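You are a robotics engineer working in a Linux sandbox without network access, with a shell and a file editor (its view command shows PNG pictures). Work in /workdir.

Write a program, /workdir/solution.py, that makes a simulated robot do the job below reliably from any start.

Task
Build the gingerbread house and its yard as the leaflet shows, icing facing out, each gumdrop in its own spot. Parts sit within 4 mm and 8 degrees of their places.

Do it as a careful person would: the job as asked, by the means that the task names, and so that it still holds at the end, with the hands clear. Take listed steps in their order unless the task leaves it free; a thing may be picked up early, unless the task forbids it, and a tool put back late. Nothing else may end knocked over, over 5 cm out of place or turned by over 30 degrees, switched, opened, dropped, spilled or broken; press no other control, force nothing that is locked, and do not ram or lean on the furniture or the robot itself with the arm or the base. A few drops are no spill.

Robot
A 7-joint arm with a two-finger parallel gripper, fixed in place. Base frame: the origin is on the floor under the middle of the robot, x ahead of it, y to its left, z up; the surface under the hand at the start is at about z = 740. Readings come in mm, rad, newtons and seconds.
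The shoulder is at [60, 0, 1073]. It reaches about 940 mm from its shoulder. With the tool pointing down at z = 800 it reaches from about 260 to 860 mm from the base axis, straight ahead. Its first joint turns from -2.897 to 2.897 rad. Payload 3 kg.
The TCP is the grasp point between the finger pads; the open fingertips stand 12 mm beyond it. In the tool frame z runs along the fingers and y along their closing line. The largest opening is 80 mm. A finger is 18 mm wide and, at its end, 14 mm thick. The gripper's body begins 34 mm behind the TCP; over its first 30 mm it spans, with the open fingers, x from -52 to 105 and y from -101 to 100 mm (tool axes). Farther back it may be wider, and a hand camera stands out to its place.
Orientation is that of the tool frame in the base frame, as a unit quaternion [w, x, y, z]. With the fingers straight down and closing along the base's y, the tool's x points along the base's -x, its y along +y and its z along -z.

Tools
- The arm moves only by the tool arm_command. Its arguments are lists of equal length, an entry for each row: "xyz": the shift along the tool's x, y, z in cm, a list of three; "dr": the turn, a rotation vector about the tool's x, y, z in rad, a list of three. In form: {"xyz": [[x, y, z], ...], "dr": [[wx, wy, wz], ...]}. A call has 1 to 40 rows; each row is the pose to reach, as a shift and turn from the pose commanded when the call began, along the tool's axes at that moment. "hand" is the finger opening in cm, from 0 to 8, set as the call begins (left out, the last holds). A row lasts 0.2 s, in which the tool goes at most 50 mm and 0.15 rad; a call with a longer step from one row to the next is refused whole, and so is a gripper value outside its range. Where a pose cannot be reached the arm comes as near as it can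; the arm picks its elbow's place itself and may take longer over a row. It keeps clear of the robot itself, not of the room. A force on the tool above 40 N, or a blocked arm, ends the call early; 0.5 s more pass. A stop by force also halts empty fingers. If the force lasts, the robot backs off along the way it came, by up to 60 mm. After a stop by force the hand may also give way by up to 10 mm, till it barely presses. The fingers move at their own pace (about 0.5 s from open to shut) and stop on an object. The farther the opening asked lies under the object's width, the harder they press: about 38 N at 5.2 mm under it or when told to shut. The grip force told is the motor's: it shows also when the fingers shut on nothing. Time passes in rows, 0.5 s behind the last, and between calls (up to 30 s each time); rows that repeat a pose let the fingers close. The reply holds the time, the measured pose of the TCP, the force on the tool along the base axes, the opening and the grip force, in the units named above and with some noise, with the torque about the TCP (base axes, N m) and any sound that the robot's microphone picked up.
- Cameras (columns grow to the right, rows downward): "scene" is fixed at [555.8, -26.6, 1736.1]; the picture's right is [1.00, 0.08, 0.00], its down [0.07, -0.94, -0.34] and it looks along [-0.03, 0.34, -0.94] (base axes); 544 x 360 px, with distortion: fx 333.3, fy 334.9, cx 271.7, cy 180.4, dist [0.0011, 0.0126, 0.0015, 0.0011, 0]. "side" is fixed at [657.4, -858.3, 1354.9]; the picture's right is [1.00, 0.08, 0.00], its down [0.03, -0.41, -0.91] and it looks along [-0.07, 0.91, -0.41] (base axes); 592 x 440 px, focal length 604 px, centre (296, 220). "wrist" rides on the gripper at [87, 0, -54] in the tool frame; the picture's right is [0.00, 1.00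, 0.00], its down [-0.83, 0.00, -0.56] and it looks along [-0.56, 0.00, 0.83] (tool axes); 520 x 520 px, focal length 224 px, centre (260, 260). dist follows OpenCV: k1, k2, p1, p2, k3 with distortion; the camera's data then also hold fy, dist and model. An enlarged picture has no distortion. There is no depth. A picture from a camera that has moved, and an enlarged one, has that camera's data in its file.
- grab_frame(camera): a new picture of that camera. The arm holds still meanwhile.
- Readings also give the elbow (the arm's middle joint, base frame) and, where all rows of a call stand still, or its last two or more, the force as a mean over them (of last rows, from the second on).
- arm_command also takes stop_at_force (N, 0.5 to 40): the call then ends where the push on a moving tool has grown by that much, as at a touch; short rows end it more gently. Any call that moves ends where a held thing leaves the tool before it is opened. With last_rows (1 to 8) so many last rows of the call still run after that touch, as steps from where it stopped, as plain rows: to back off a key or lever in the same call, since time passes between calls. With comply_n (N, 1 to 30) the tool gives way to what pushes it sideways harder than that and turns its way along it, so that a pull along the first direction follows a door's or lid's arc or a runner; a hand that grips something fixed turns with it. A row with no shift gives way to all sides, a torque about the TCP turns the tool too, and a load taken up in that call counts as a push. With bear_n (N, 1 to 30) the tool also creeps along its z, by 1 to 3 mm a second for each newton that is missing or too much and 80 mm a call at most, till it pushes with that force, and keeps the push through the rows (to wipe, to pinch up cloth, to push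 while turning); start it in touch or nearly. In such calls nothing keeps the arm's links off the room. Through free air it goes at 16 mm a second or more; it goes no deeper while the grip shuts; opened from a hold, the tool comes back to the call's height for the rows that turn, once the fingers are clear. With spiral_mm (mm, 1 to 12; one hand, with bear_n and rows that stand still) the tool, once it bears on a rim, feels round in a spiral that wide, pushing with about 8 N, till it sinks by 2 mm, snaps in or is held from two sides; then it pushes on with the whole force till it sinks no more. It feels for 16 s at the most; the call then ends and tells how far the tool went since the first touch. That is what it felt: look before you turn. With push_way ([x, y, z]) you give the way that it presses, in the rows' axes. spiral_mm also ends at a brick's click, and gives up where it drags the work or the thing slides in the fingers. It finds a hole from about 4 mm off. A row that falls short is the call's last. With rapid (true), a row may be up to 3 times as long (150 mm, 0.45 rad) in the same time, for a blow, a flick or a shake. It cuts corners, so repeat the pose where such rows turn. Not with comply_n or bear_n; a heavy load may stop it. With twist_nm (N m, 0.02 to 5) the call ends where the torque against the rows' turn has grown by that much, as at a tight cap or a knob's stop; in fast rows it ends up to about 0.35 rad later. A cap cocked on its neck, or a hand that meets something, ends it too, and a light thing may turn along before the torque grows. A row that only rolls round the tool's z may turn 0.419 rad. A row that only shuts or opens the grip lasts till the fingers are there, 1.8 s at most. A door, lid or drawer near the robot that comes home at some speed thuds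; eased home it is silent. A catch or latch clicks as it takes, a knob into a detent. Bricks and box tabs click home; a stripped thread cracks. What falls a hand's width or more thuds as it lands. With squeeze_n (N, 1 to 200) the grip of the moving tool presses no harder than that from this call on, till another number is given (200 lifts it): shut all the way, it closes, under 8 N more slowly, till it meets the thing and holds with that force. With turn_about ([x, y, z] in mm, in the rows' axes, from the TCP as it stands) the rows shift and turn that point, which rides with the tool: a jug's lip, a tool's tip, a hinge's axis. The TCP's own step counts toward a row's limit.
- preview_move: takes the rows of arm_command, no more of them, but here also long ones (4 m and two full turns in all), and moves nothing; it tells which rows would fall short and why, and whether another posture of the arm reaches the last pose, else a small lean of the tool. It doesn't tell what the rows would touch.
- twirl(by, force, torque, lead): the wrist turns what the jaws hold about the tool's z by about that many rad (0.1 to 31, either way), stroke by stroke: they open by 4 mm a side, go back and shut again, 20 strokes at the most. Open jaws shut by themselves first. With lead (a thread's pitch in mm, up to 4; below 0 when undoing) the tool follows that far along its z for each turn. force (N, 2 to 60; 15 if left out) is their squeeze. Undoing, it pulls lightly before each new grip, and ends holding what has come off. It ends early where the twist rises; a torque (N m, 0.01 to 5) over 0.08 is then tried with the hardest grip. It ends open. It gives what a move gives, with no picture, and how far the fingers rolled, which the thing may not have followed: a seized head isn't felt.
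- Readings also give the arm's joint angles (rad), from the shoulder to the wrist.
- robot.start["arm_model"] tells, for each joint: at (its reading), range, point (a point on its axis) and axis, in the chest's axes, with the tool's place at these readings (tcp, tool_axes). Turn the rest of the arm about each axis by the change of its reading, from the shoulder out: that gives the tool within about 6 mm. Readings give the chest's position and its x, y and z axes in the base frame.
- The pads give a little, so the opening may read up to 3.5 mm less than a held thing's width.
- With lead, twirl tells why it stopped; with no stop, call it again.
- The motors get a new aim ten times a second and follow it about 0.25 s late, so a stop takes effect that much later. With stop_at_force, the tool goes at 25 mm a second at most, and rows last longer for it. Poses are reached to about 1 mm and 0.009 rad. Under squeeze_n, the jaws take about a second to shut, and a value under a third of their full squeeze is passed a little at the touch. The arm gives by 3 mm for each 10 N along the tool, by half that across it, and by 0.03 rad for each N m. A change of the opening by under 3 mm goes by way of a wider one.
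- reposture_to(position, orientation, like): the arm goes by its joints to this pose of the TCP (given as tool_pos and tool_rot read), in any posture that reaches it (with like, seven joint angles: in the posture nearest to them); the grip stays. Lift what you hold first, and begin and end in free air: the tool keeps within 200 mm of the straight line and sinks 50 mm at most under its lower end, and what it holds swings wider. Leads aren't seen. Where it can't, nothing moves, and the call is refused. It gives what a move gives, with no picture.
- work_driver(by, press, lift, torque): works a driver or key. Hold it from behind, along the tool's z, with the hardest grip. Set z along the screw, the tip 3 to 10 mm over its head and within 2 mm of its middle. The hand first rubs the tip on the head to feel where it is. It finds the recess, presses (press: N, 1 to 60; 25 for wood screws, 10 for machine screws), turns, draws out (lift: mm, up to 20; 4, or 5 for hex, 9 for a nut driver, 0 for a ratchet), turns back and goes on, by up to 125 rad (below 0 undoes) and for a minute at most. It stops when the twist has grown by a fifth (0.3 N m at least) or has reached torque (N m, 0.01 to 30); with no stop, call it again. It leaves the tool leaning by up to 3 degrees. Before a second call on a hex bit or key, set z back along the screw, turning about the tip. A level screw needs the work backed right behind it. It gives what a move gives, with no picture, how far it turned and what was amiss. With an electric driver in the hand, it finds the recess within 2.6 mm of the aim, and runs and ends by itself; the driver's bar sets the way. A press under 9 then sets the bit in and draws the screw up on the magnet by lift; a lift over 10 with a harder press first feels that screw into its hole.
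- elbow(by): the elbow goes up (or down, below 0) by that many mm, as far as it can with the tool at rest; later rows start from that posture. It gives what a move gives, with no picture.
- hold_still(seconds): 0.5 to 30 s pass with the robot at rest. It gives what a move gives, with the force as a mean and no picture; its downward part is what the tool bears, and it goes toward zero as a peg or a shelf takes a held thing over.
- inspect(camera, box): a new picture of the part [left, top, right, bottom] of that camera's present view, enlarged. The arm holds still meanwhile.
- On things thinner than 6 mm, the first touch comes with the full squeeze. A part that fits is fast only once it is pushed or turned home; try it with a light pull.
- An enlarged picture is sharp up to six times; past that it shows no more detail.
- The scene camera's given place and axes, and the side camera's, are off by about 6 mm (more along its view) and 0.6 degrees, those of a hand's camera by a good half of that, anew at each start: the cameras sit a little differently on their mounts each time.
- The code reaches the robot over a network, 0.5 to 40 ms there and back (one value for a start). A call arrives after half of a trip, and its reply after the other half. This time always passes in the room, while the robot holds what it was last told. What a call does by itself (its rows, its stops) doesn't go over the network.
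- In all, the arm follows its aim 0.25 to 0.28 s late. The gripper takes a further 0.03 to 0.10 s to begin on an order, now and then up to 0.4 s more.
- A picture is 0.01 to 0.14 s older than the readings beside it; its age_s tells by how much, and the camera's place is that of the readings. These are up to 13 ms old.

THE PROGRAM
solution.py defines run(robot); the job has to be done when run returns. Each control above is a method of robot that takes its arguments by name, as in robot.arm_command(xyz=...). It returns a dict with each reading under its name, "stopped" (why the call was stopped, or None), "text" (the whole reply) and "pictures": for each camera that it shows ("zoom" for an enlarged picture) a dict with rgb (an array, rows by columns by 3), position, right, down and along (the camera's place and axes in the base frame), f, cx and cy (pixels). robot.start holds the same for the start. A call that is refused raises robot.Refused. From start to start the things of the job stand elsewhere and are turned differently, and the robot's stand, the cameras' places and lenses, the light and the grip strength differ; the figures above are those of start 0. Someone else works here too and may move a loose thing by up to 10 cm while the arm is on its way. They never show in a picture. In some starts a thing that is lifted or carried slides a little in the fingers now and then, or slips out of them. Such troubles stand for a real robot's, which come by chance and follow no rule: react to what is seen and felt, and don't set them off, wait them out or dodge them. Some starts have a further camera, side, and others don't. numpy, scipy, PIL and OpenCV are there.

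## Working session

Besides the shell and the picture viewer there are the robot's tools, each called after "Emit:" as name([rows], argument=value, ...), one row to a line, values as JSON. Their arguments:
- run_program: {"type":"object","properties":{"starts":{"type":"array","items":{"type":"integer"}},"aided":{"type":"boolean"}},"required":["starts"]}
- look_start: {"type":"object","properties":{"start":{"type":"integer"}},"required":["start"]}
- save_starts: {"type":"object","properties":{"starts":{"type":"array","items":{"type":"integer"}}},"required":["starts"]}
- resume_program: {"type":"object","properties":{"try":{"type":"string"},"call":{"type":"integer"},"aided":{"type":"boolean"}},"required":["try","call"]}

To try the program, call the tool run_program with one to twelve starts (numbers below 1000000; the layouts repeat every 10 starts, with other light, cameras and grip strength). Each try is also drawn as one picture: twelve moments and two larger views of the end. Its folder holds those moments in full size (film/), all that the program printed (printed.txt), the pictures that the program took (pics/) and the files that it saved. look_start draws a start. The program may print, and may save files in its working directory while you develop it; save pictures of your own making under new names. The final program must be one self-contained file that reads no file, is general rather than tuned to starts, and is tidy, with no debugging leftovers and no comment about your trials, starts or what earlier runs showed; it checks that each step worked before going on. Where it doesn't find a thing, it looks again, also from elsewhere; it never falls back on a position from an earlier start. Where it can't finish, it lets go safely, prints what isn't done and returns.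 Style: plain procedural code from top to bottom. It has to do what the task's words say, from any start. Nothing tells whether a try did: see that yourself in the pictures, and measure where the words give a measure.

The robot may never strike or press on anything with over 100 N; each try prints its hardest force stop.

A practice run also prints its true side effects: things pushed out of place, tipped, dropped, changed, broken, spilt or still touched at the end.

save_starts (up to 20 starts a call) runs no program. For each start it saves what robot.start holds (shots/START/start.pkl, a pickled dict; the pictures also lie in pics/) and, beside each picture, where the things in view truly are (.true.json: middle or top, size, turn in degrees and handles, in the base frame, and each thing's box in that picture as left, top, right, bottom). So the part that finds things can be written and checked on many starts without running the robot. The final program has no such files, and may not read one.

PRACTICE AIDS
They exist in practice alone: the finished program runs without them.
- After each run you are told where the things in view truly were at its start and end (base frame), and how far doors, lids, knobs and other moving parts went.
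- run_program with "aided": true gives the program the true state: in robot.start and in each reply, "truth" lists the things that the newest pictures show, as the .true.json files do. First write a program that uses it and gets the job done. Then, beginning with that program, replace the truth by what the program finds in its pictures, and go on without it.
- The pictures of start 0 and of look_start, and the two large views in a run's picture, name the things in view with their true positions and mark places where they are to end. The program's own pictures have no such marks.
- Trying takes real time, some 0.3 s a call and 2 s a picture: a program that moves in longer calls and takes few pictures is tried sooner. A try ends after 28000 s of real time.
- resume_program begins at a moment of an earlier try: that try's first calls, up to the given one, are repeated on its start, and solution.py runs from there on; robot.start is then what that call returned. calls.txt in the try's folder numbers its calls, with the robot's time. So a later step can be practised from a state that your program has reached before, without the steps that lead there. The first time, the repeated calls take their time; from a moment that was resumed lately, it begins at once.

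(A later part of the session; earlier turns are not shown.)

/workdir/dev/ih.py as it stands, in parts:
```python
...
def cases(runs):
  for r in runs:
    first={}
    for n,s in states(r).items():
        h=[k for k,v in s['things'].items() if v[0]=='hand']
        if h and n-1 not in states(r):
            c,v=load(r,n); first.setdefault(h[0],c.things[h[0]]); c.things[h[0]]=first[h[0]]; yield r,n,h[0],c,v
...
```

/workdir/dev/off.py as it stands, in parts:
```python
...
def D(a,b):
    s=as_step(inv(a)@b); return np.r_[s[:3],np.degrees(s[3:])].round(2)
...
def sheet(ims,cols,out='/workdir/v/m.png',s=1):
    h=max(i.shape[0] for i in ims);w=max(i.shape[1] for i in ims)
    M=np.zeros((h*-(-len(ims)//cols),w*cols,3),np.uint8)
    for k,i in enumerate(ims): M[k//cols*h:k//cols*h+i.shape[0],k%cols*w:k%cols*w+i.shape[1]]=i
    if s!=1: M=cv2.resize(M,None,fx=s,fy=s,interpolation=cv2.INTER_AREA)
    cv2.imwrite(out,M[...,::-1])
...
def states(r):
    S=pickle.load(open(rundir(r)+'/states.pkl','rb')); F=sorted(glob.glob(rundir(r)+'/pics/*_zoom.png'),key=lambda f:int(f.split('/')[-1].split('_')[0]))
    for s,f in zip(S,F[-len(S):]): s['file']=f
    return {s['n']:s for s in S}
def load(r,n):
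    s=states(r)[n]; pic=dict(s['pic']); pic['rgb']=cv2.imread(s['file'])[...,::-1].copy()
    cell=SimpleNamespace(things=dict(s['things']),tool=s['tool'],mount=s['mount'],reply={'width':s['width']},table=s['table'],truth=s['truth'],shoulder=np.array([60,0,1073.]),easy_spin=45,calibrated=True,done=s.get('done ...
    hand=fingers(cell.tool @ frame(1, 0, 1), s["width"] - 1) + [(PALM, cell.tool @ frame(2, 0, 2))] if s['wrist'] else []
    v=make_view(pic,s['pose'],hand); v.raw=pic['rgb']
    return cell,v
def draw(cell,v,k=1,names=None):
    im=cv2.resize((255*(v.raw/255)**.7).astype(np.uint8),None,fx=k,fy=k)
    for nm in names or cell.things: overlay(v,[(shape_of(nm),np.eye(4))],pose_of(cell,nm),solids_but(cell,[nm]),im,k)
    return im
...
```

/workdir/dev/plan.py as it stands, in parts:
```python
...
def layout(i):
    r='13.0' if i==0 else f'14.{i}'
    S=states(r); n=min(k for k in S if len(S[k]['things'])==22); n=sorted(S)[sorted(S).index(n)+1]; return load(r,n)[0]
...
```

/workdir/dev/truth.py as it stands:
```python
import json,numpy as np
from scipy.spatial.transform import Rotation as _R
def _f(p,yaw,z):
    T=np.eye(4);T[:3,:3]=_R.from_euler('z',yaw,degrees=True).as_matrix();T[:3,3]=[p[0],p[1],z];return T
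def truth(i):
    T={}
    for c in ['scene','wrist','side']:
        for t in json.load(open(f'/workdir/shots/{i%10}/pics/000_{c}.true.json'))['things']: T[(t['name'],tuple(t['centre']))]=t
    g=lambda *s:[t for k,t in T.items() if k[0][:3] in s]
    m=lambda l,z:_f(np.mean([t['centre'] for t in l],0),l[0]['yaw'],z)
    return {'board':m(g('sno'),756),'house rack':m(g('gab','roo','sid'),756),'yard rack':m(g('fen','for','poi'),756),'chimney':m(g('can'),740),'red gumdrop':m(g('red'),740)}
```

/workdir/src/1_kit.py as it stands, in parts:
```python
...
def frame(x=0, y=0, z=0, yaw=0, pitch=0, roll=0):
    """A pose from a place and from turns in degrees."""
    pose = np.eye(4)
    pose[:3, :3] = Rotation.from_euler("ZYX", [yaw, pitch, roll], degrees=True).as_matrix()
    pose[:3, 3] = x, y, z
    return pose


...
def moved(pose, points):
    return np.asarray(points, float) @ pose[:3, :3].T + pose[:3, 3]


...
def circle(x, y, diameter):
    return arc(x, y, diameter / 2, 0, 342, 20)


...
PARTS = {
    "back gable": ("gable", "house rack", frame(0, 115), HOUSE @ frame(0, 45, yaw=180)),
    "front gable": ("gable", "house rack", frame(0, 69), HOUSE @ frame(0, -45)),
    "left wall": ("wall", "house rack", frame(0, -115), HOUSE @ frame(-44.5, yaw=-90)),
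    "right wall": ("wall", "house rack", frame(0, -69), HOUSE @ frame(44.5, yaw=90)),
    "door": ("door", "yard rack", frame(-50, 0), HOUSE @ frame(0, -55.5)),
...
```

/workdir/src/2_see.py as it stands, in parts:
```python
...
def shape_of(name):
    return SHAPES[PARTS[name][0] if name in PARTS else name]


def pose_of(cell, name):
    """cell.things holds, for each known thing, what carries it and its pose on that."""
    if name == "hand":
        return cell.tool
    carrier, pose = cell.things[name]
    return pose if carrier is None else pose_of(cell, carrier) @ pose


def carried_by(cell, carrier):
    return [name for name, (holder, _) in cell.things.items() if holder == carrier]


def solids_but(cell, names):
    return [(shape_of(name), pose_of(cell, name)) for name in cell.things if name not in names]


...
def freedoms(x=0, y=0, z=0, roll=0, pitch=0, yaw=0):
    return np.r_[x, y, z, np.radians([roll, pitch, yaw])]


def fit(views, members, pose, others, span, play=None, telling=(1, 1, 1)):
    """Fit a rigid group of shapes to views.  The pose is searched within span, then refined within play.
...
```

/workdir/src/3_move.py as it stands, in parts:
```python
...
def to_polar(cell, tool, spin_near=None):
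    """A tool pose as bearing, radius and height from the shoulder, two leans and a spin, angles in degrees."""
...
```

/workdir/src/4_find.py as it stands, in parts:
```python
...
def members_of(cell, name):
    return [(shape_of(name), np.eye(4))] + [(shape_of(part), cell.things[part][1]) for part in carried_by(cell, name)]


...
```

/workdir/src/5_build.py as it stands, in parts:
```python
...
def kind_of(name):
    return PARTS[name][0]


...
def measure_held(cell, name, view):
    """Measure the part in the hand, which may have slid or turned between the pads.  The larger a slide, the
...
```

```bash
cd /workdir && cat src/4_find.py
```

```text
# ---------------------------------------------------------------- keeping track of things

ENOUGH = 0.5    # share of a thing's edges that has to be found in a picture


def put(cell, name, carrier, pose):
    cell.things[name] = carrier, pose if carrier is None else inv(pose_of(cell, carrier)) @ pose


def members_of(cell, name):
    return [(shape_of(name), np.eye(4))] + [(shape_of(part), cell.things[part][1]) for part in carried_by(cell, name)]


def points_of(cell, name):
    return np.vstack([moved(pose_of(cell, name) @ at, shape.points) for shape, at in members_of(cell, name)])


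def measure(cell, name, views, span, play=None, guess=None):
    """Fit a thing, with all that it carries, to views."""
    others = solids_but(cell, [name] + carried_by(cell, name))
    return fit(views, members_of(cell, name), pose_of(cell, name) if guess is None else guess, others, span, play)


def track(cell, name, views):
    """Update the place of a thing that stands on the table.  Tells whether it is still about where it was."""
    shape = shape_of(name)
    pose, share = measure(cell, name, views, freedoms(5, 5, yaw=0 if shape.turned else 200 / shape.high[0]))
    if share > ENOUGH:
        put(cell, name, None, pose)
    return share > ENOUGH


def viewpoint(cell, point, spin=0):
    """A pose at cruising height from which the hand camera sees a point past the fingers."""
    polar = to_polar(cell, frame(*point, pitch=180))
    polar[5] = spin
    beside = from_polar(cell, polar) @ frame(x=70)
    return from_polar(cell, aloft(cell, to_polar(cell, beside)))


def wide_views(cell, views):
    """The views given, then new ones, first from here and then from all over the table."""
    yield from list(views)
    for radius, swing in [(None, None)] + list(itertools.product((560, 340), (-35, 35, 0, -75, 75))):
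        if radius:
            travel(cell, from_polar(cell, aloft(cell, [cell.ahead + swing, radius, 0, 0, 0, 0])))
        for take in (overview, look):
            views.append(take(cell))
            yield views[-1]


def confirm(cell, name, guess):
    """Look closely at a guessed place and measure the thing there.  Tells whether it is that thing."""
    put(cell, name, None, guess)
    travel(cell, viewpoint(cell, guess[:3, 3]))
    points = points_of(cell, name)
    view = look(cell, np.vstack([points + shift for shift in ring(50, 50, 0)]))
    others = solids_but(cell, [name] + carried_by(cell, name))
    score, guess = next(guesses(view, name, guess[:3, 3], 12 * PATTERNS[name][1], others))
    shape = shape_of(name)
    span = freedoms(9, 9, yaw=0 if shape.turned else np.clip(400 / shape.high[0], 5, 25))
    play = span + freedoms(z=5, roll=1, pitch=1) * (name == "leaflet" or not cell.calibrated)
    flips = (0, 180) if name in ("board", "house rack", "yard rack") else (0, 60, 120) if name == "chimney" else (0,)
    pose, share = max((measure(cell, name, [view], span, play, guess @ frame(yaw=flip)) for flip in flips),
                      key=lambda result: result[1])
    put(cell, name, None, pose)
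    return score > PATTERNS[name][0] - 0.15 and share > ENOUGH


def seek(cell, name, views):
    """Find a thing anywhere on the table."""
    level = cell.table + (PLATE if name in ("board", "house rack", "yard rack") else 0)
    for view in wide_views(cell, views):
        for score, guess in guesses(view, name, (0, 0, level), 1100, solids_but(cell, [name] + carried_by(cell, name))):
            if score > PATTERNS[name][0] and confirm(cell, name, guess):
                return
    raise RuntimeError(f"the {name} was not found")


def seek_again(cell, name):
    if not confirm(cell, name, pose_of(cell, name)):
        seek(cell, name, [])


def calibrate(cell):
    """Measure the hand camera's mount and the table's height from views of the board from all round."""
    board, tools, views = upright(pose_of(cell, "board")), [], []
    for spin, lean, away in ((-90, 10, 290), (-20, -40, 260), (45, 5, 300), (110, -40, 280), (180, 0, 270)):
        polar = to_polar(cell, board @ frame(pitch=180))
        polar[5] = spin
        tool = from_polar(cell, polar) @ frame(pitch=-lean)
        go(cell, tool @ frame(*-moved(cell.mount, (0, -0.15 * away, away))), ROW_MM)
        follow(cell, [cell.tool] * 2)
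        tools.append(cell.tool)
        views.append(look(cell, points_of(cell, "board")))
    points = SHAPES["board"].points
    for span in (freedoms(12, 12, yaw=2), freedoms()):
        fits = [measure(cell, "board", [view], span, freedoms(5, 5, 5, 1, 1, 1)) for view in views]
        seen = [(view, tool, project(view, moved(pose, points)))
                for view, tool, (pose, share) in zip(views, tools, fits) if share > ENOUGH]
        if len(seen) < 4:
            raise RuntimeError("the board could not be measured")

        def misfit(values):
            put(cell, "board", None, board @ frame(*values[6:]))
            for view, tool in zip(views, tools):
                view.pose = tool @ cell.mount @ frame(*values[:6])
            return np.ravel([project(view, points_of(cell, "board")) - pixels for view, _, pixels in seen])

        best = least_squares(misfit, np.zeros(10), loss="soft_l1", f_scale=0.5).x
        misfit(best)
    cell.mount = cell.mount @ frame(*best[:6])
    cell.table = pose_of(cell, "board")[2, 3] - PLATE
    cell.calibrated = True


def survey(cell):
    views = []
    seek(cell, "board", views)
    calibrate(cell)
    for rack in ("house rack", "yard rack"):
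        cell.things.update({name: (rack, at) for name, (_, holder, at, _) in PARTS.items() if holder == rack})
        seek(cell, rack, views)
    for name in ["leaflet"] + [name for name in PARTS if name not in cell.things]:
        seek(cell, name, views)
```

```bash
cd /workdir && cat src/5_build.py; cat dev/debug.py
```

```text
# ---------------------------------------------------------------- choosing a grip

FACES, EDGES, ANY = (0, 180), (90, 270), range(0, 360, 30)

# kind: ways to hold it, the best first, each with the hand's turns, the grasp point and the width there
HOLDS = {
    "gable": [(FACES, (0, 0, 80), 7)],
    "wall": [(FACES, (0, 0, 43), 7)],
    "door": [(EDGES, (0, y, 20), 30) for y in (-7, -9)],
    "gumdrop": [(ANY, (0, 0, z), 18.5) for z in (19.5, 21.5)],
    "roof": [(FACES, (0, 0, ROOF - 4), 7)],
    "chimney": [(FACES, (0, 0, 32), 22), (EDGES, (0, 0, 30), 32)],
    "forked tree": [(FACES, (0, 0, 48), 7)],
    "pointed tree": [(FACES, (0, 0, z), 7) for z in (78, 80)],
    "stick": [(ANY, (0, 0, 38), 10)],
    "fence": [(FACES, (0, 0, 19), 7), (EDGES, (0, 0, 17), 60)],
}
# kind: the turns about its upright axis under which it looks the same
SAME = {"gumdrop": ANY, "stick": ANY, "chimney": FACES, "fence": FACES, "forked tree": FACES, "pointed tree": FACES}
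CLEARING = frame(95, -55)   # a stretch of the board that stays empty


def kind_of(name):
    return PARTS[name][0]


def spots_for(cell, name):
    """Where a part may be let go: at its place, or else where it can stand to be gripped anew.
    The second roof is let go steeper than it will lie, to leave room for a finger at the ridge."""
    kind, rack, slot, place = PARTS[name]
    if kind == "roof" and "roof" in map(kind_of, cell.done):
        place = place @ frame(0, 3.5, 1.5, roll=15) @ frame(y=-3.5)
    spots = [SimpleNamespace(carrier="board", at=place @ frame(yaw=turn), final=True) for turn in SAME.get(kind, (0,))]
    carrier, rest = (rack, slot) if rack else ("board", CLEARING)
    if cell.things[name][0] != carrier:
        spots += [SimpleNamespace(carrier=carrier, at=rest @ frame(yaw=turn), final=False)
                  for turn in SAME.get(kind, FACES)]
    return spots


def crowding(cell, name, tool, opening):
    """The cost of the hand's nearness to other things at a pose and on the way down to it."""
    cost = 0
    hands = [whole_hand(backed(tool, distance), opening) for distance in (0, 20, 40)]
    hands[0] += [(shape, wrist_of(cell, tool)) for shape in FOREARM]
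    others = solids_but(cell, [name])
    for pieces, least, ample in ((slice(2), 0.2, 2.5), (slice(2, None), 2, 12)):
        solids = [piece for hand in hands for piece in hand[pieces]]
        lowest = min(moved(pose, shape.points)[:, 2].min() for shape, pose in solids)
        room = min(gap(solids, others), lowest - cell.table)
        if room <= least:
            return np.inf
        cost += 4 * max(0, (ample - room) / (ample - least)) ** 2
    return cost


def effort(cell, name, tool, opening, known):
    key = opening, *tool.round(2).flat
    if key not in known:
        known[key] = strain(cell, tool)
        if known[key] < 50:
            known[key] += crowding(cell, name, tool, opening)
        else:
            known[key] = np.inf
    return known[key]


def plans_for(cell, name, grip, width, known):
    """The ways to set a part down that is held with a grip, which is the tool's pose in the part's axes."""
    release = width + (4 if kind_of(name) == "roof" else 8)
    for spot in spots_for(cell, name):
        tool = pose_of(cell, spot.carrier) @ spot.at @ grip
        yield SimpleNamespace(**vars(spot), name=name, grip=grip, width=width, release=release, tools=[tool],
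                              cost=effort(cell, name, tool, release, known) + (0 if spot.final else 100))


def cheapest(cell, plans):
    """The best plan that the arm can carry out."""
    raise_elbow(cell)
    plans = sorted((plan for plan in plans if plan.cost < np.inf), key=lambda plan: plan.cost)
    for plan in [plan for plan in plans if plan.final][:20] + [plan for plan in plans if not plan.final][:20]:
        if reachable(cell, plan.tools):
            return plan
    raise RuntimeError("the hand has no room or no reach")


def choose_grip(cell, name):
    """The easiest way to hold a part that leaves the hand room both where it is and where it goes."""
    known, plans = {}, []
    for rank, (turns, point, width) in enumerate(HOLDS[kind_of(name)]):
        for yaw, lean in itertools.product(turns, range(-50, 51, 10)):
            grip = frame(*point, yaw=yaw, pitch=lean, roll=180)
            tool = pose_of(cell, name) @ grip
            cost = 3 * rank + (lean / 25) ** 2 + effort(cell, name, tool, width + 14, known)
            for plan in plans_for(cell, name, grip, width, known) if cost < np.inf else ():
                plan.cost += cost + abs(to_polar(cell, tool)[5] - to_polar(cell, plan.tools[0])[5]) / 500
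                plan.tools.insert(0, tool)
                plans.append(plan)
    return cheapest(cell, plans)


# ---------------------------------------------------------------- picking and placing

# kind: the height over its spot at which it arrives, and those at which it has to enter something narrow
HOVER = {"door": 135, "wall": 110, "pointed tree": 100}
GATES = {"gumdrop": (5,), "roof": (), "chimney": (), "pointed tree": (64, 36)}


def holding(cell, plan):
    return abs(cell.reply["width"] - plan.width + 1) < 2 + plan.width / 8


def pick(cell, name):
    """Take a part from where it stands.  Returns the plan for it."""
    stand = cell.things[name][0] or name
    for _ in range(5):
        plan = choose_grip(cell, name)
        arrived = travel(cell, raised(plan.tools[0], 60), hand=(plan.width + 14) / 10)
        if not (arrived and track(cell, stand, [look(cell, points_of(cell, stand))])):
            seek_again(cell, stand)
            continue
        grasp = pose_of(cell, name) @ plan.grip
        go(cell, raised(grasp, 42))
        if feel(cell, grasp) and settle(cell, grasp, np.eye(4), 0.7):
            x, _, z, _, pitch, _ = as_step(inv(cell.tool) @ grasp)
            set_fingers(cell, 0)
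            if holding(cell, plan):
                cell.things[name] = "hand", as_pose([x, 0, z, 0, pitch, 0]) @ inv(plan.grip)
                follow(cell, [raised(cell.tool, height) for height in (2, 4, 7, 10, 14, 22, 35, 50, 60)])
                return plan
            set_fingers(cell, plan.width + 14)
        go(cell, raised(cell.tool, 60))
    raise RuntimeError(f"the {name} could not be picked up")


def measure_held(cell, name, view):
    """Measure the part in the hand, which may have slid or turned between the pads.  The larger a slide, the
    better it has to explain the picture.  Tells whether the part was seen."""
    members, others = [(shape_of(name), cell.things[name][1])], solids_but(cell, [name])
    best, merit = fit([view], members, cell.tool, others, freedoms(), freedoms(0.2, 0.3, 0.2, 0.2, 0.1, 0.3), (1, 0, 1))
    seen = merit > ENOUGH
    depth = int(12 - moved(members[0][1], shape_of(name).points)[:, 2].min())
    for x, z, pitch in sorted(itertools.product((-7, 0, 7), range(-7, depth, 7), range(-32, 33, 8)), key=norm):
        if merit > 1 - 0.045 * np.sqrt(norm([x, z, pitch])):
            break
        pose, share = fit([view], members, cell.tool @ frame(x, 0, z, pitch=pitch), others,
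                          freedoms(4, 0, 4, pitch=4.5), freedoms(1, 0.3, 1, 0.2, 1, 0.3), (1, 0, 1))
        doubt = 0.045 * np.sqrt(norm(apart(cell.tool, pose)))
        if share - doubt > merit and share > 0.6:
            best, merit, seen = pose, share - doubt, True
    if seen:
        put(cell, name, "hand", best @ members[0][1])
    return seen


def look_at_work(cell, plan):
    """Measure the held part and what it is to be set on.  Tells whether the plan still suits them."""
    points = points_of(cell, plan.name)
    close = look(cell, np.vstack([points, points + 8 * cell.tool[:3, 2]]))
    seen = holding(cell, plan) and measure_held(cell, plan.name, close)
    plan.lost = not track(cell, plan.carrier, [close, look(cell, points_of(cell, plan.carrier))])
    shift, turn = apart(np.eye(4), cell.things[plan.name][1] @ plan.grip)
    return seen and not plan.lost and shift < 4 and turn < 4


def aim(cell, plan, height, x=0, y=0, yaw=0):
    """The tool's pose with the held part at a height over its spot."""
    spot = pose_of(cell, plan.carrier) @ plan.at @ frame(x, y, yaw=yaw)
    return raised(spot, height) @ inv(cell.things[plan.name][1])


def height_left(cell, plan):
    return pose_of(cell, plan.name)[2, 3] - (pose_of(cell, plan.carrier) @ plan.at)[2, 3]


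def enter(cell, plan, gate, x, y):
    """Bring the held part over a narrow opening and a little way into it."""
    if feel(cell, aim(cell, plan, gate + 5, x, y)):
        if settle(cell, aim(cell, plan, gate + 2, x, y), cell.things[plan.name][1], 0.3):
            feel(cell, raised(cell.tool, gate - 4.5 - height_left(cell, plan)), 5, 2)
            if gate - 3 < height_left(cell, plan) < gate - 0.6:
                feel(cell, raised(cell.tool, -5), 9, 1.5)
    return height_left(cell, plan) < gate - 3


def push_home(cell, plan, force):
    """Lower the held part until it bears on something."""
    for _ in range(3):
        free = feel(cell, raised(cell.tool, -max(height_left(cell, plan), 0) - 1.5 - 0.3 * force), force, 1.5)
        if height_left(cell, plan) < 1 and (not free or cell.reply["ft_force"][2] > 2):
            return


def seat(cell, plan):
    """Work the held part into its spot by feel.  Tells whether it sits there."""
    kind = kind_of(plan.name)
    gates = GATES.get(kind, (TAB,)) if plan.final else () if plan.carrier == "board" else (TAB,)
    if kind == "wall" and plan.final:
        settle(cell, aim(cell, plan, 78, yaw=18), cell.things[plan.name][1], 0.4)
        if not (feel(cell, aim(cell, plan, 40, yaw=18)) and feel(cell, aim(cell, plan, 40), 10)):
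            return False
    feel(cell, aim(cell, plan, max(gates, default=8) + 12))
    if not look_at_work(cell, plan):
        return False
    for x, y in ((0, 0), (0, 0), (0, 0.8), (0, -0.8), (1.2, 0), (-1.2, 0)):
        if not gates:
            settle(cell, aim(cell, plan, 5), cell.things[plan.name][1], 0.4)
        if all(enter(cell, plan, gate, x, y) for gate in gates):
            push_home(cell, plan, 7 if gates else 2.5)
        if abs(height_left(cell, plan)) < 1.6:
            return holding(cell, plan)
        if not look_at_work(cell, plan):
            return False
        if abs(height_left(cell, plan)) < 2.5:
            return True
        go(cell, raised(cell.tool, max(max(gates, default=0) + 6 - height_left(cell, plan), 4)), 4)
    return False


def place(cell, plan):
    """Carry the held part to a spot and let it go there.  Returns the plan followed, or None if the part fell."""
    name, kind = plan.name, kind_of(plan.name)
    hover = HOVER.get(kind, 45)
    for _ in range(6):
        if not holding(cell, plan):
            return None
        plan.lost = False
        if travel(cell, aim(cell, plan, hover, yaw=18 * (kind == "wall" and plan.final))):
            if look_at_work(cell, plan) and seat(cell, plan):
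                break
            go(cell, raised(cell.tool, hover - height_left(cell, plan)), 6)
        if plan.lost:
            seek_again(cell, plan.carrier)
        if holding(cell, plan):
            plan = cheapest(cell, plans_for(cell, name, inv(cell.things[name][1]), plan.width, {}))
    else:
        raise RuntimeError(f"the {name} does not go in")
    set_fingers(cell, plan.release)
    cell.things[name] = plan.carrier, PARTS[name][3] if plan.final else plan.at
    if kind == "roof":
        go(cell, cell.tool @ frame(z=-30), 3)
    go(cell, raised(cell.tool, 50), 10)
    return plan


def stands_right(cell, name, views):
    pose, share = measure(cell, name, views, freedoms(2, 2, roll=3), freedoms(1, 1, 0.5, 2, 1, 1))
    shift, turn = apart(pose_of(cell, name), pose)
    return share > ENOUGH and shift < 4 and turn < 8


def verify(cell, name):
    """Look, if need be from several sides, whether a part stands where it was let go."""
    carrier = cell.things[name][0]
    for spin in (None, 0, 90, 180, -90):
        if spin is not None:
            travel(cell, viewpoint(cell, pose_of(cell, name)[:3, 3], spin))
        views = [look(cell, points_of(cell, carrier))]
        if track(cell, carrier, views) and stands_right(cell, name, views):
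            return True
    return False


def find_fallen(cell, name):
    for spin in (0, 90):
        travel(cell, viewpoint(cell, cell.tool[:3, 3], spin), hand=8)
        look(cell), overview(cell)
    raise RuntimeError(f"the {name} fell")


def install(cell, name):
    for _ in range(6):
        plan = place(cell, pick(cell, name))
        if plan is None or not verify(cell, name):
            find_fallen(cell, name)
        elif plan.final:
            cell.done.append(name)
            return
    raise RuntimeError(f"the {name} could not be set in its place")


def build_order(cell):
    """The leaflet's order.  Of the two roofs, the one nearer the robot comes first."""
    order, robot = list(PARTS), moved(inv(pose_of(cell, "board")), cell.shoulder)
    first = order.index("left roof")
    order[first:first + 2] = sorted(order[first:first + 2], key=lambda name: norm(PARTS[name][3][:3, 3] - robot))
    return order


def run(robot):
    start, arm = robot.start, robot.start["arm_model"]
    cell = SimpleNamespace(robot=robot, things={}, done=[], table=740, calibrated=False,
                           shoulder=np.add(start["chest position"], arm["point"][0] @ np.array(start["chest axes"])),
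                           easy_spin=-np.degrees(np.mean(arm["range"][6])))
    note(cell, start)
    cell.mount = inv(cell.tool) @ camera_pose(start["pictures"]["wrist"])
    cell.ahead = to_polar(cell, cell.tool)[0]
    try:
        survey(cell)
        for name in build_order(cell):
            install(cell, name)
        travel(cell, viewpoint(cell, pose_of(cell, "board")[:3, 3]))
        look(cell, points_of(cell, "board"))
    except (RuntimeError, robot.Refused) as trouble:
        print("Stopped:", trouble, "after", len(cell.done))


# ======== debug layer
import pickle, time, sys, traceback
np.set_printoptions(suppress=True, precision=2, linewidth=200)
_L = []; _S = []; _C = {"n": 0, "depth": 0}
def _p(*a): _L.append(f"{_C['n']:4d} " + "  " * _C["depth"] + " ".join(str(x) for x in a))
def _D(a, b):
    s = as_step(inv(a) @ b); return np.r_[s[:3], np.degrees(s[3:])].round(2)
def _P(T): return np.r_[T[:3, 3], Rotation.from_matrix(T[:3, :3]).as_euler("ZYX", degrees=True)].round(1)
_TN={'gable':'gable','wall':'side','door':'door','roof':'roof','chimney':'candy','forked tree':'forked','pointed tree':'pointed','stick':'pepper','fence':'fence'}
def _held(r):
    c = _C.get("cell")
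    h = c and carried_by(c, "hand")
    if not h or "truth" not in r: return ""
    c2 = SimpleNamespace(things=c.things); note(c2, r); T = pose_of(c2, h[0]); sh = shape_of(h[0]); mid = (sh.points.min(0) + sh.points.max(0)) / 2
    L = [t for t in r["truth"] if t["name"].startswith(_TN.get(PARTS[h[0]][0], h[0]))]
    if not L: return ""
    t = min(L, key=lambda t: norm(t["centre"] - moved(T, mid)))
    return f"T{(moved(inv(T), t['centre']) - mid).round(1)} {t['tilt']}"
class _Robot:
    def __init__(s, r): s.r = r; s.start = r.start; s.Refused = r.Refused
    def __getattr__(s, k):
        f = getattr(s.r, k)
        def g(**kw):
            _C["n"] += 1
            r = f(**kw); _C["last"] = r
            if "truth" in r: _C["truth"] = r["truth"]
            if k == "preview_move" and "would fall short" in r: _p("SHORT", r["would fall short"][-170:])
            if "tool_pos" in r:
                _p(".", k if k != "arm_command" else len(kw["xyz"]), r["tool_pos"], "F", r["ft_force"], "w", r["width"],
                   {a: b for a, b in kw.items() if a not in ("xyz", "dr")} or "", ("STOP " + r["stopped"][:110]) if r["stopped"] else "",
                   _held(r), *[f"[{a}: {str(b)[:150]}]" for a, b in r.items() if a not in _KEYS])
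            return r
        return g
_KEYS = {"stopped", "text", "time_s", "tool_pos", "tool_rot", "ft_force", "ft_torque", "width", "grip_force", "joint angles", "elbow",
         "chest position", "chest axes", "pictures", "truth", "joints allow a turn about the tool's z of"}
def _short(x):
    if isinstance(x, np.ndarray) and x.shape == (4, 4): return _P(x)
    if isinstance(x, (float, np.floating)): return round(float(x), 2)
    if isinstance(x, (str, int, bool, np.bool_)) or x is None: return x
    if isinstance(x, tuple): return "(" + " ".join(str(_short(y)) for y in x) + ")"
    if hasattr(x, "grip"): return f"{x.name} cost {x.cost:.1f} grip {_P(x.grip)} {x.carrier} {_P(x.at)[3]} {x.final}"
    return "_"
def _wrap(name):
    if name not in globals(): return
    f = globals()[name]
    def g(cell, *a, **k):
        _C["cell"] = cell
        _p(">" + name, *[_short(x) for x in a if name != "seat"]); _C["depth"] += 1
        if name == "measure_held": before = cell.things[a[0]][1]; _C["quiet"] = 1
        try: r = f(cell, *a, **k)
        finally: _C["depth"] -= 1; nq = _C.get("quiet"); _C["quiet"] = 0
        if name == "measure_held": _p("INHAND", _D(np.eye(4), cell.things[a[0]][1] @ inv(before)), "best share", round(float(_C.get("best", 0)), 2), "fits", nq); _C["best"] = 0
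        _p("<" + name, _short(r), *([cell.reply["joint angles"]] if name == "travel" else []),
           *([_D(a[0], cell.tool)] if name in ("settle", "travel") else []), *([_P(cell.mount), cell.table] if name == "calibrate" else []))
        return r
    globals()[name] = g
for _n in "seek confirm calibrate travel settle choose_grip pick place measure_held seat seek_again verify recover stand_up set_down final_check let_go find_fallen".split(): _wrap(_n)
_fit = fit
def fit(views, members, pose, others, span, play=None, **k):
    r = _fit(views, members, pose, others, span, play, **k)
    nm = [a for a, b in SHAPES.items() if b is members[0][0]]
    if _C.get("quiet"): _C["quiet"] += 1
    if _C.get("quiet") and nm != ["board"]: _C["best"] = max(_C.get("best", 0), r[1])
    if _C.get("quiet", 0) < 3 or nm == ["board"]: _p("fit", nm[0] if nm else "?", len(members), _D(pose, r[0]), "share", round(float(r[1]), 2), "->", _P(r[0]))
    return r
_mv = make_view
def make_view(picture, pose, hand=()):
    cell = _C["cell"]
    _S.append(dict(n=_C["n"], pic={k: v for k, v in picture.items() if k != "rgb"}, pose=pose, wrist=bool(hand), tool=cell.tool, mount=cell.mount,
                   width=cell.reply["width"], done=list(cell.done), things=dict(cell.things), truth=_C.get("truth"), table=cell.table))
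    _p("PIC", "wrist" if hand else "scene", "f", picture["f"])
    return _mv(picture, pose, hand)
_run = run
def run(robot):
    t = time.time(), time.process_time()
    try: _run(_Robot(robot))
    except Exception: print(traceback.format_exc()[-900:])
    finally:
        open("log.txt", "w").write("\n".join(_L) + "\n"); pickle.dump(_S, open("states.pkl", "wb"))
        print("real", round(time.time() - t[0]), "cpu", round(time.process_time() - t[1]))
```

```bash
cd /workdir; ls dev runs runs/014* | head -80; cat lg.py show.py sm.py
```

```text
dev:
an1.py
ba.py
base0.py
debug.py
ih.py
ih2.py
kin.py
off.py
plan.py
prof.py
rect.py
truth.py
x1.py

runs:
002_start0
003_start0
004_start0
005_start0
006_start0
007_start3
008_start3
010_start0
011_start0
012_start0
013_start0
013_start1
013_start2
013_start3
013_start4
014_start1
014_start2
014_start3
014_start4
014_start5
014_start6
014_start7
014_start8
014_start9

runs/014_start1:
calls.txt
film
film.png
log.txt
pics
printed.txt
solution.py
states.pkl

runs/014_start2:
calls.txt
film
film.png
log.txt
pics
printed.txt
solution.py
states.pkl

runs/014_start3:
calls.txt
film
film.png
log.txt
pics
printed.txt
solution.py
states.pkl

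runs/014_start4:
calls.txt
film
film.png
log.txt
pics
printed.txt
solution.py
states.pkl
# lg.py run from to [all]  : compact log
import sys,glob,re
r,_,q=sys.argv[1].partition('.');a,b=map(int,sys.argv[2:4]); full=len(sys.argv)>4
L=open(glob.glob(f'/workdir/runs/{int(r):03d}_'+(f'start{q}' if q else '*'))[0]+'/log.txt').read().split('\n')
ins=0;cnt=0
for prevl,l in zip([''] + L, L):
    l=re.sub(r' +',' ',l).strip()
    if not l or not l.split()[0].isdigit() or not a<=int(l.split()[0])<=b: continue
    if '>settle' in l: ins=1;cnt=0;continue
    if '<settle' in l: ins=0;l+=f' n={cnt}'
    if ins and not full and 'STOP' not in l: cnt+=1;continue
    if re.search(r'>travel|PIC|>choose|measure_held|>seat|>verify|<verify True|<seat True|<place|<pick|<seek',l): continue
    l=re.sub(r"stopped in row (\d+): the force on the tool changed.*?on the ro\w*",r'\1',l);l=re.sub(r'\[stopped in row[^]]*\]','',l)
    l=re.sub(r'\[mean force[^]]*\]\]','',l).replace("{'stop_at_force': ",'{s').replace('stopped in row','').replace(': the force on the tool changed by as much as was asked; the commanded pose now lies on the row','')
    l=re.sub(r"\[ ?\d+'s line[^]]*\]",'',l)
    l=l.replace(', ',' ').replace('[ ','[').replace(' 0. 0. 0.','').replace("'hand': ",'h')
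    if '>place' in l: l=l[:l.index('cost')]
    if re.search(r'fit (?!board|house|yard)',l) and 'PIC' not in l and len(sys.argv)==4 and prevl and '>measure_held' in prevl: continue
    if '<travel True' in l and not full: continue
    if ' fit ' in l and not full: l=l[:l.index('->')]
    print(l[:210])
# show.py run cols scale n...   (n with r suffix: raw)
exec(open('/workdir/dev/off.py').read())
import os
if os.path.exists('/workdir/v/m.png'): os.remove('/workdir/v/m.png')
r=sys.argv[1];k=float(sys.argv[3]);ims=[]
for a in sys.argv[4:]:
    if ':' in a: r,a=a.split(':')
    c,v=load(r,int(a.rstrip('r')))
    if a[-1]=='r': c.things={}
    im=draw(c,v,k); cv2.putText(im,f'{r}:{a}',(3,14),0,.5,(255,0,255),1); ims.append(im)
sheet(ims,int(sys.argv[2]))
# per part: calls, looks, retries
import sys,glob,re
for d in sorted(glob.glob(f'/workdir/runs/{int(sys.argv[1]):03d}_*')):
    o=[];L=open(d+'/log.txt').read().split('\n');P=[(i,l) for i,l in enumerate(L) if '>pick' in l]+[(len(L)-2,L[-2])]
    for (i,l),(j,m) in zip(P,P[1:]):
        seg='\n'.join(L[i:j]);a,b=int(l.split()[0]),int(m.split()[0]);n=seg.count('INHAND');v=seg[seg.find('>verify'):].count('PIC')
        f=(f' looks{n}' if n>2 else '')+(f' ver{v}' if v>1 else '')+(' seek' if '>seek' in seg else '')+(' trvF' if '<travel False' in seg else '')+(' FELL' if '>find_fallen' in seg else '')
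        if f or b-a>40: o.append(f"{l.split('>pick ')[1][:12]} {a}-{b}{f}")
    print(d.split('start')[1],f'survey {P[0][1].split()[0]}',' | '.join(o))
```

```bash
cd /workdir && cat dev/plan.py dev/ih2.py dev/off.py
```

```text
exec(open('/workdir/dev/off.py').read())
def _ok(c,tool):
    W=wrist_of(c,tool);h=inv(W)@tool;bend=np.degrees(np.arctan2(-h[1,2],-h[0,2]));spin=(np.degrees(np.arctan2(-h[2,0],h[2,1]))-45+180)%360-180
    return 225<norm(W[:3,3]-c.shoulder)<712 and (abs(spin)<162 or bend<10)
reachable=lambda c,t: all(_ok(c,x) for x in t)
raise_elbow=lambda c: None
def P(T): return np.r_[T[:3, 3], Rotation.from_matrix(T[:3, :3]).as_euler("ZYX", degrees=True)].round(0)[:5]
def layout(i):
    r='13.0' if i==0 else f'14.{i}'
    S=states(r); n=min(k for k in S if len(S[k]['things'])==22); n=sorted(S)[sorted(S).index(n)+1]; return load(r,n)[0]
def plan_all(c,lim=7):
    out=[]
    for nm in build_order(c):
        try:
            p=choose_grip(c,nm)
            if not p.final:
                c.things[nm]=p.carrier,p.at; out.append('REST '+nm); p=choose_grip(c,nm)
            if p.cost>lim: out.append(f'{nm[:9]} {p.cost:.0f} {P(p.grip).astype(int).tolist()}')
        except (RuntimeError,AttributeError): out.append(nm+' NONE')
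        c.things[nm]='board',PARTS[nm][3]; c.done.append(nm)
    return ' | '.join(out)
if __name__=='__main__':
  for i in map(int,sys.argv[1:]):
    c=layout(i); g=lambda a,b: round(norm(points_of(c,a)[:,None,:2][:len(shape_of(a).points)]-points_of(c,b)[None,:len(shape_of(b).points),:2],axis=2).min())
    print(i,'gaps',g('board','house rack'),g('board','yard rack'),g('board','leaflet'),min(g(a,b) for a in PARTS if PARTS[a][1] is None for b in c.things if b!=a and c.things[b][0] is None),plan_all(c),flush=True)
__name__='x'
exec(open('/workdir/dev/ih.py').read())
rng=np.random.default_rng(0);R={};seen=set()
for r,n,nm,c,v in cases(sys.argv[1:]):
    if (r,nm) in seen: continue
    seen.add((r,nm)); p0=c.things[nm][1]; t=time.time(); ok=measure_held(c,nm,v); t0=time.time()-t; p1=c.things[nm][1]
    d=D(p0,p1)
    if norm(d)>2 or not ok: print('moved',r,n,nm,ok,d)
    z=rng.uniform(2,min(25,8-moved(p1,shape_of(nm).points)[:,2].min())) if norm(d)<5 else 0;sl=frame(rng.normal()*2,0,z,pitch=rng.normal()*8)
    c.things[nm]='hand',inv(sl)@p1; t=time.time(); ok=measure_held(c,nm,v); e=D(p1,c.things[nm][1])
    R.setdefault(kind_of(nm),[]).append((norm(e[:3]),norm(e[3:]),t0,time.time()-t))
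for k,A in R.items(): A=np.array(A);print(k,np.sort(A[:,0]).round(1),'ang',np.sort(A[:,1])[-3:].round(1),'t',A[:,2:].mean(0).round(1))
import glob,pickle,time,sys
for f in sorted(glob.glob('/workdir/src/*.py')): exec(open(f).read())
exec(open('/workdir/dev/truth.py').read())
np.set_printoptions(suppress=True,precision=2,linewidth=170)
def D(a,b):
    s=as_step(inv(a)@b); return np.r_[s[:3],np.degrees(s[3:])].round(2)
def overlay(view,members,pose,others=(),im=None,k=1):
    if im is None: im=cv2.resize((255*(view.rgb/255)**.7).astype(np.uint8),None,fx=k,fy=k)
    eye=view.pose[:3,3]
    for s,at in members:
        p,w,wt=(lathed_edges if s.turned else slab_edges)(s,moved(inv(pose@at),eye))
        P=moved(pose@at,p);h=hidden(P,eye,view.hand+list(others)+[(s,pose@a) for s,a in members])
        for u,x in zip(project(view,P[~h]),wt[~h]):
            u=np.round((u+.5)*k-.5).astype(int)
            if 0<=u[0]<im.shape[1] and 0<=u[1]<im.shape[0]: im[u[1],u[0]]=(0,255,255) if x==1 else (255,255,0)
    return im
def group(n): return [(shape_of(n),np.eye(4))]+[(SHAPES[p[0]],p[2]) for p in PARTS.values() if p[1]==n]
def sheet(ims,cols,out='/workdir/v/m.png',s=1):
    h=max(i.shape[0] for i in ims);w=max(i.shape[1] for i in ims)
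    M=np.zeros((h*-(-len(ims)//cols),w*cols,3),np.uint8)
    for k,i in enumerate(ims): M[k//cols*h:k//cols*h+i.shape[0],k%cols*w:k%cols*w+i.shape[1]]=i
    if s!=1: M=cv2.resize(M,None,fx=s,fy=s,interpolation=cv2.INTER_AREA)
    cv2.imwrite(out,M[...,::-1])
def rundir(r):
    a,_,b=str(r).partition('.'); return glob.glob(f'/workdir/runs/{int(a):03d}_'+(f'start{b}' if b else '*'))[0]
import functools
@functools.cache
def states(r):
    S=pickle.load(open(rundir(r)+'/states.pkl','rb')); F=sorted(glob.glob(rundir(r)+'/pics/*_zoom.png'),key=lambda f:int(f.split('/')[-1].split('_')[0]))
    for s,f in zip(S,F[-len(S):]): s['file']=f
    return {s['n']:s for s in S}
def load(r,n):
    s=states(r)[n]; pic=dict(s['pic']); pic['rgb']=cv2.imread(s['file'])[...,::-1].copy()
    cell=SimpleNamespace(things=dict(s['things']),tool=s['tool'],mount=s['mount'],reply={'width':s['width']},table=s['table'],truth=s['truth'],shoulder=np.array([60,0,1073.]),easy_spin=45,calibrated=True,done=s.get('done',[k for k,v in s['things'].items() if v[0]=='board']))
    hand=fingers(cell.tool @ frame(1, 0, 1), s["width"] - 1) + [(PALM, cell.tool @ frame(2, 0, 2))] if s['wrist'] else []
    v=make_view(pic,s['pose'],hand); v.raw=pic['rgb']
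    return cell,v
def draw(cell,v,k=1,names=None):
    im=cv2.resize((255*(v.raw/255)**.7).astype(np.uint8),None,fx=k,fy=k)
    for nm in names or cell.things: overlay(v,[(shape_of(nm),np.eye(4))],pose_of(cell,nm),solids_but(cell,[nm]),im,k)
    return im
TN={'gable':'gable','wall':'side','door':'door','roof':'roof','chimney':'candy','forked tree':'forked','pointed tree':'pointed','stick':'pepper','fence':'fence','gumdrop':'red','board':'snow'}
def vs_truth(c,nm):
    sh=shape_of(nm);T=pose_of(c,nm);mid=(sh.points.min(0)+sh.points.max(0))/2;k=PARTS[nm][0] if nm in PARTS else nm
    L=[t for t in c.truth or [] if t['name'].startswith(TN.get(k,'zz'))]
    if not L: return None
    t=min(L,key=lambda t:norm(t['centre']-moved(T,mid))); return (moved(inv(T),t['centre'])-mid).round(1),t['yaw'],t['tilt']
```

View /workdir/start0/pics/000_scene.png

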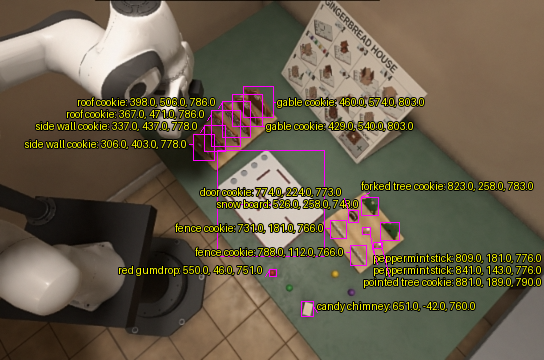

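```bash
cd /workdir && cat dev/ih.py && cat > dev/ih3.py <<'E'
__name__='x'
exec(open('/workdir/dev/ih.py').read())
rng=np.random.default_rng(1);ims=[];seen=set()
for r,n,nm,c,v in cases(sys.argv[2:]):
    if kind_of(nm)!=sys.argv[1] or (r,nm) in seen: continue
    seen.add((r,nm)); measure_held(c,nm,v); p1=c.things[nm][1]
    a=draw(c,v,1,[nm])
    z=rng.uniform(2,25);sl=frame(rng.normal()*2,0,z,pitch=rng.normal()*8)
    c.things[nm]='hand',inv(sl)@p1; ok=measure_held(c,nm,v); e=D(p1,c.things[nm][1])
    print(r,n,D(np.eye(4),sl),e,ok)
    if norm(e[:3])>3 and len(ims)<6: ims+=[a[:,140:-140],draw(c,v,1,[nm])[:,140:-140]]
sheet(ims,6)
E
python3 dev/ih3.py gable 14.1 14.2 14.3 14.4 14.5
```

```text
exec(open('/workdir/dev/off.py').read())
def cases(runs):
  for r in runs:
    first={}
    for n,s in states(r).items():
        h=[k for k,v in s['things'].items() if v[0]=='hand']
        if h and n-1 not in states(r):
            c,v=load(r,n); first.setdefault(h[0],c.things[h[0]]); c.things[h[0]]=first[h[0]]; yield r,n,h[0],c,v
if __name__=='__main__':
  R={}
  for r,n,nm,c,v in cases(sys.argv[1:]):
    if sum(x[0]==r and x[2]==nm for x in R.get(kind_of(nm),[]))>=2: continue
    M=[(shape_of(nm),c.things[nm][1])];O=solids_but(c,[nm]); hid=hidden(points_of(c,nm),v.pose[:3,3],O).mean()
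    if hid>.1: continue
    f=lambda T: fit([v],M,c.tool@T,O,freedoms(),freedoms(0.2, 0.3, 0.2, 0.2, 0.1, 0.3),(1,0,1))[1]
    p,s=fit([v],M,c.tool,O,freedoms(),freedoms(1, 0.3, 1, 0.2, 1, 0.3),(1,0,1))
    R.setdefault(kind_of(nm),[]).append((r,n,nm,f(np.eye(4)),s,f(frame(z=3)),f(frame(pitch=4)),*D(c.tool@M[0][1],p@M[0][1])))
  for k,L in R.items():
    A=np.array([x[3:] for x in L]); print(k,len(L),'tight',np.percentile(A[:,0],[0,10,50]),'loose',np.percentile(A[:,1],[10,50]),'z3',np.percentile(A[:,2],[50,90]),'p4',np.percentile(A[:,3],[50,90]),'\n    rms',np.sqrt(np.mean(A[A[:,1]>.6,4:]**2,0)),[(x[0],x[1],round(float(x[3]),2)) for x in sorted(L,key=lambda x:x[3])[:4]])
14.1 47 [ 1.64  0.   13.77  0.    2.64  0.  ] [ 0.9  -0.13  2.06 -0.07 -0.54  0.03] True
14.1 71 [ 1.81  0.   23.82  0.    3.57  0.  ] [-0.    0.14  0.    0.09 -0.    0.06] True
14.2 44 [ 1.16  0.   21.04  0.    2.92  0.  ] [ 1.26  0.07  0.44  0.01 -1.3   0.1 ] True
14.2 69 [0.06 0.   2.63 0.   4.37 0.  ] [ 1.5   0.06 -0.38  0.01 -1.46 -0.09] True
14.3 45 [-0.33  0.    9.58  0.   -3.86  0.  ] [ 1.05  0.18 -0.25  0.11 -1.04 -0.08] True
14.3 82 [ 0.08  0.   12.43  0.   -2.34  0.  ] [-3.4   0.32  1.16  0.11  3.54 -0.34] True
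14.4 48 [-0.51  0.    6.68  0.    0.07  0.  ] [ 3.4  -0.26 -0.71 -0.09 -3.26  0.34] True
14.4 71 [2.59 0.   8.45 0.   8.05 0.  ] [-3.5   0.42 -0.7   0.17  3.32  0.43] True
14.5 54 [-3.78  0.   24.12  0.   -1.4   0.  ] [-1.16 -0.1   3.18 -0.01  1.67  0.07] True
14.5 75 [0.43 0.   8.37 0.   1.74 0.  ] [-4.04 -0.18  1.34 -0.11  4.34 -0.02] True
```

View /workdir/v/m.png

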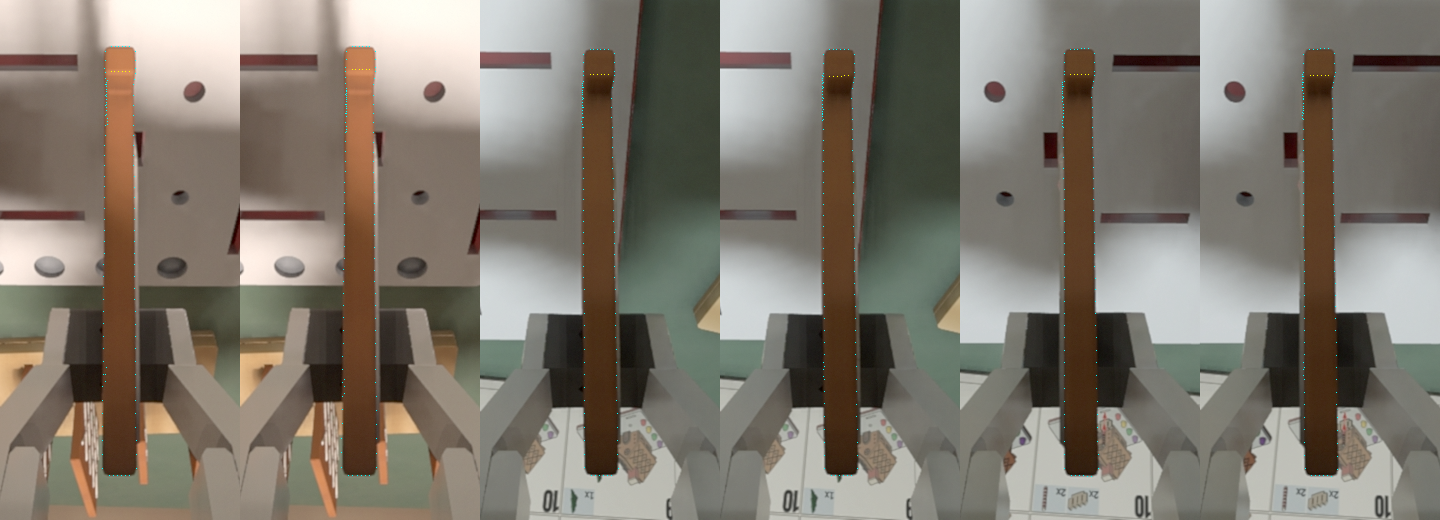

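```bash
cd /workdir && cat > dev/ih4.py <<'E'
__name__='x'
exec(open('/workdir/dev/ih.py').read())
seen=set();R={}
for r,n,nm,c,v in cases(sys.argv[1:]):
    if (r,nm) in seen: continue
    seen.add((r,nm)); M=[(shape_of(nm),c.things[nm][1])];O=solids_but(c,[nm]);p=c.tool
    for k in range(3): p,s=fit([v],M,p,O,freedoms(),freedoms(3, 0.3, 3, 0.2, 3, 0.3),(1,0,1))
    d=D(c.tool@M[0][1],p@M[0][1]);R.setdefault(kind_of(nm),[]).append((*d[[0,2,4]],s))
for k,A in R.items(): A=np.array(A);print(k,'x',np.sort(abs(A[:,0])).round(1)[len(A)//2:],'z',np.sort(abs(A[:,1])).round(1)[len(A)//2:],'p',np.sort(abs(A[:,2])).round(1)[len(A)//2:])
E
python3 dev/ih4.py 14.1 14.2 14.3 14.4 14.5 14.7
```

```text
gable x [2.8 3.  3.3 3.3 3.6 4.9] z [0.8 0.9 1.2 1.6 1.8 9. ] p [2.6 2.9 3.  3.6 4.3 5.8]
wall x [0.7 0.8 0.8 1.  1.8 2.3] z [0.8 1.1 1.1 1.2 1.7 8.6] p [0.8 0.9 1.  1.4 2.9 5.8]
door x [0.1 0.1 0.2] z [0.8 1.2 1.8] p [0.2 0.3 0.6]
gumdrop x [0.2 0.2 0.2 0.2 0.3 0.3 0.4 0.4 0.5 0.6] z [0.4 0.4 0.6 0.6 0.8 0.9 0.9 1.1 1.1 1.3] p [1.3 1.3 1.4 1.7 2.  2.1 2.1 2.5 2.6 3. ]
roof x [0.9 0.9 1.4 1.4 1.5] z [0.8 1.2 1.6 2.4 4. ] p [0.3 0.3 0.3 1.1 2.7]
chimney x [0.3 0.5 0.6] z [0.2 0.2 0.3] p [0.6 0.8 0.8]
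forked tree x [0.7 0.8] z [1.  1.3] p [0.6 0.6]
pointed tree x [0.6 1.8] z [0.3 3.9] p [1.2 2.3]
stick x [0.3 0.4 0.6 0.6] z [0.3 0.4 0.4 0.9] p [0.3 0.4 2.6 2.6]
fence x [0.1 0.1 0.1 0.3] z [0.8 0.8 0.8 0.9] p [0.2 0.2 0.2 0.3]
```

```bash
cd /workdir && for s in 1 2 3 4 5 6 7 8 9; do echo -n "$s: "; awk '/>pick/{p=$3" "$4} /fit (board|house|yard)/{for(i=1;i<=NF;i++) if($i=="share" && $(i+1)<0.62 && p!="") printf "%s %s %s %s | ", $1,p,$3,$(i+1)}' runs/014_start$s/log.txt | cut -c1-400; echo; done
```

```text
1: 563 left fence board 0.6 | 588 right fence board 0.6 | 594 right fence board 0.59 | 

2: 
3: 
4: 134 right wall board 0.57 | 443 left fence board 0.61 | 454 left fence board 0.61 | 478 right fence board 0.61 | 

5: 319 chimney  board 0.56 | 

6: 146 door  board 0.61 | 

7: 163 door  board 0.6 | 193 purple gumdrop board 0.53 | 283 left roof board 0.57 | 308 right roof board 0.57 | 402 left stick board 0.61 | 414 left stick board 0.59 | 440 left stick board 0.61 | 453 left stick board 0.6 | 479 left stick board 0.58 | 489 left stick board 0.61 | 504 left stick board 0.57 | 517 left stick board 0.6 | 530 left stick board 0.61 | 543 left stick board 0.6 | 556 left stick

8: 
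9: 
```

```bash
cd /workdir && cat > dev/tr.py <<'E'
exec(open('/workdir/dev/off.py').read())
rng=np.random.default_rng(0);G=[];B=[]
def tr(c,vs,off):
    nm='board';O=solids_but(c,[nm]+carried_by(c,nm));M=members_of(c,nm);sp=freedoms(5,5,yaw=200/135)
    p,s=fit(vs,M,pose_of(c,nm)@off,O,sp)
    return s,min(fit(vs,M,p,O,freedoms(),sp,t)[1] for t in ((1,0,0),(0,1,0)))
for r in sys.argv[1:]:
    S=states(r)
    for n in [n for n in S if n-1 in S and any(v[0]=='hand' for v in S[n]['things'].values())][::3][:16]:
        c,v=load(r,n);vs=[load(r,n-1)[1],v]
        G.append(tr(c,vs,np.eye(4)));d=rng.uniform(10,40)*rng.choice([-1,1])
        B.append(tr(c,vs,frame(d,0) if rng.random()<.5 else frame(0,d)))
print(np.percentile(G,[0,5,25,50],axis=0).T,np.percentile(B,[50,75,95,100],axis=0).T,len(G))
E
time python3 dev/tr.py 14.1 14.4 14.5 14.7
```

```text
[[0.56 0.58 0.64 0.7 ]
 [0.53 0.55 0.6  0.66]] [[0.22 0.26 0.36 0.89]
 [0.15 0.19 0.29 0.87]] 58
real	0m50.133s
user	1m8.848s
sys	0m0.517s
```

```bash
cd /workdir && cat > dev/lay.py <<'E'
__name__='x'
exec(open('/workdir/dev/plan.py').read())
ims=[]
for i in range(10):
    c=layout(i);im=np.full((330,300,3),255,np.uint8)
    R=frame(yaw=-to_polar(c,pose_of(c,'board')@frame(pitch=180))[0])
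    f=lambda p: np.round(np.c_[150-p[:,1]/4,300-p[:,0]/4]).astype(np.int32)
    for nm in sorted(c.things,key=lambda n:n in PARTS):
        p=moved(R@pose_of(c,nm),shape_of(nm).points);col={'board':(200,200,255),'house rack':(230,200,120),'yard rack':(170,220,120),'leaflet':(200,200,200)}.get(nm,(120,60,0))
        cv2.fillConvexPoly(im,cv2.convexHull(f(p)),col)
    for nm in PARTS:
        if kind_of(nm) not in('roof','chimney'): cv2.fillConvexPoly(im,cv2.convexHull(f(moved(R@pose_of(c,'board')@PARTS[nm][3],shape_of(nm).points))),(0,0,255))
    cv2.circle(im,tuple(map(int,f(moved(R,c.shoulder[None]))[0])),6,(255,0,0),-1);cv2.putText(im,str(i),(5,20),0,.7,(0,0,0),2);im[:,0]=0;im[0]=0;ims.append(im)
sheet(ims,5)
E
python3 dev/lay.py
```

```text
(no output)
```

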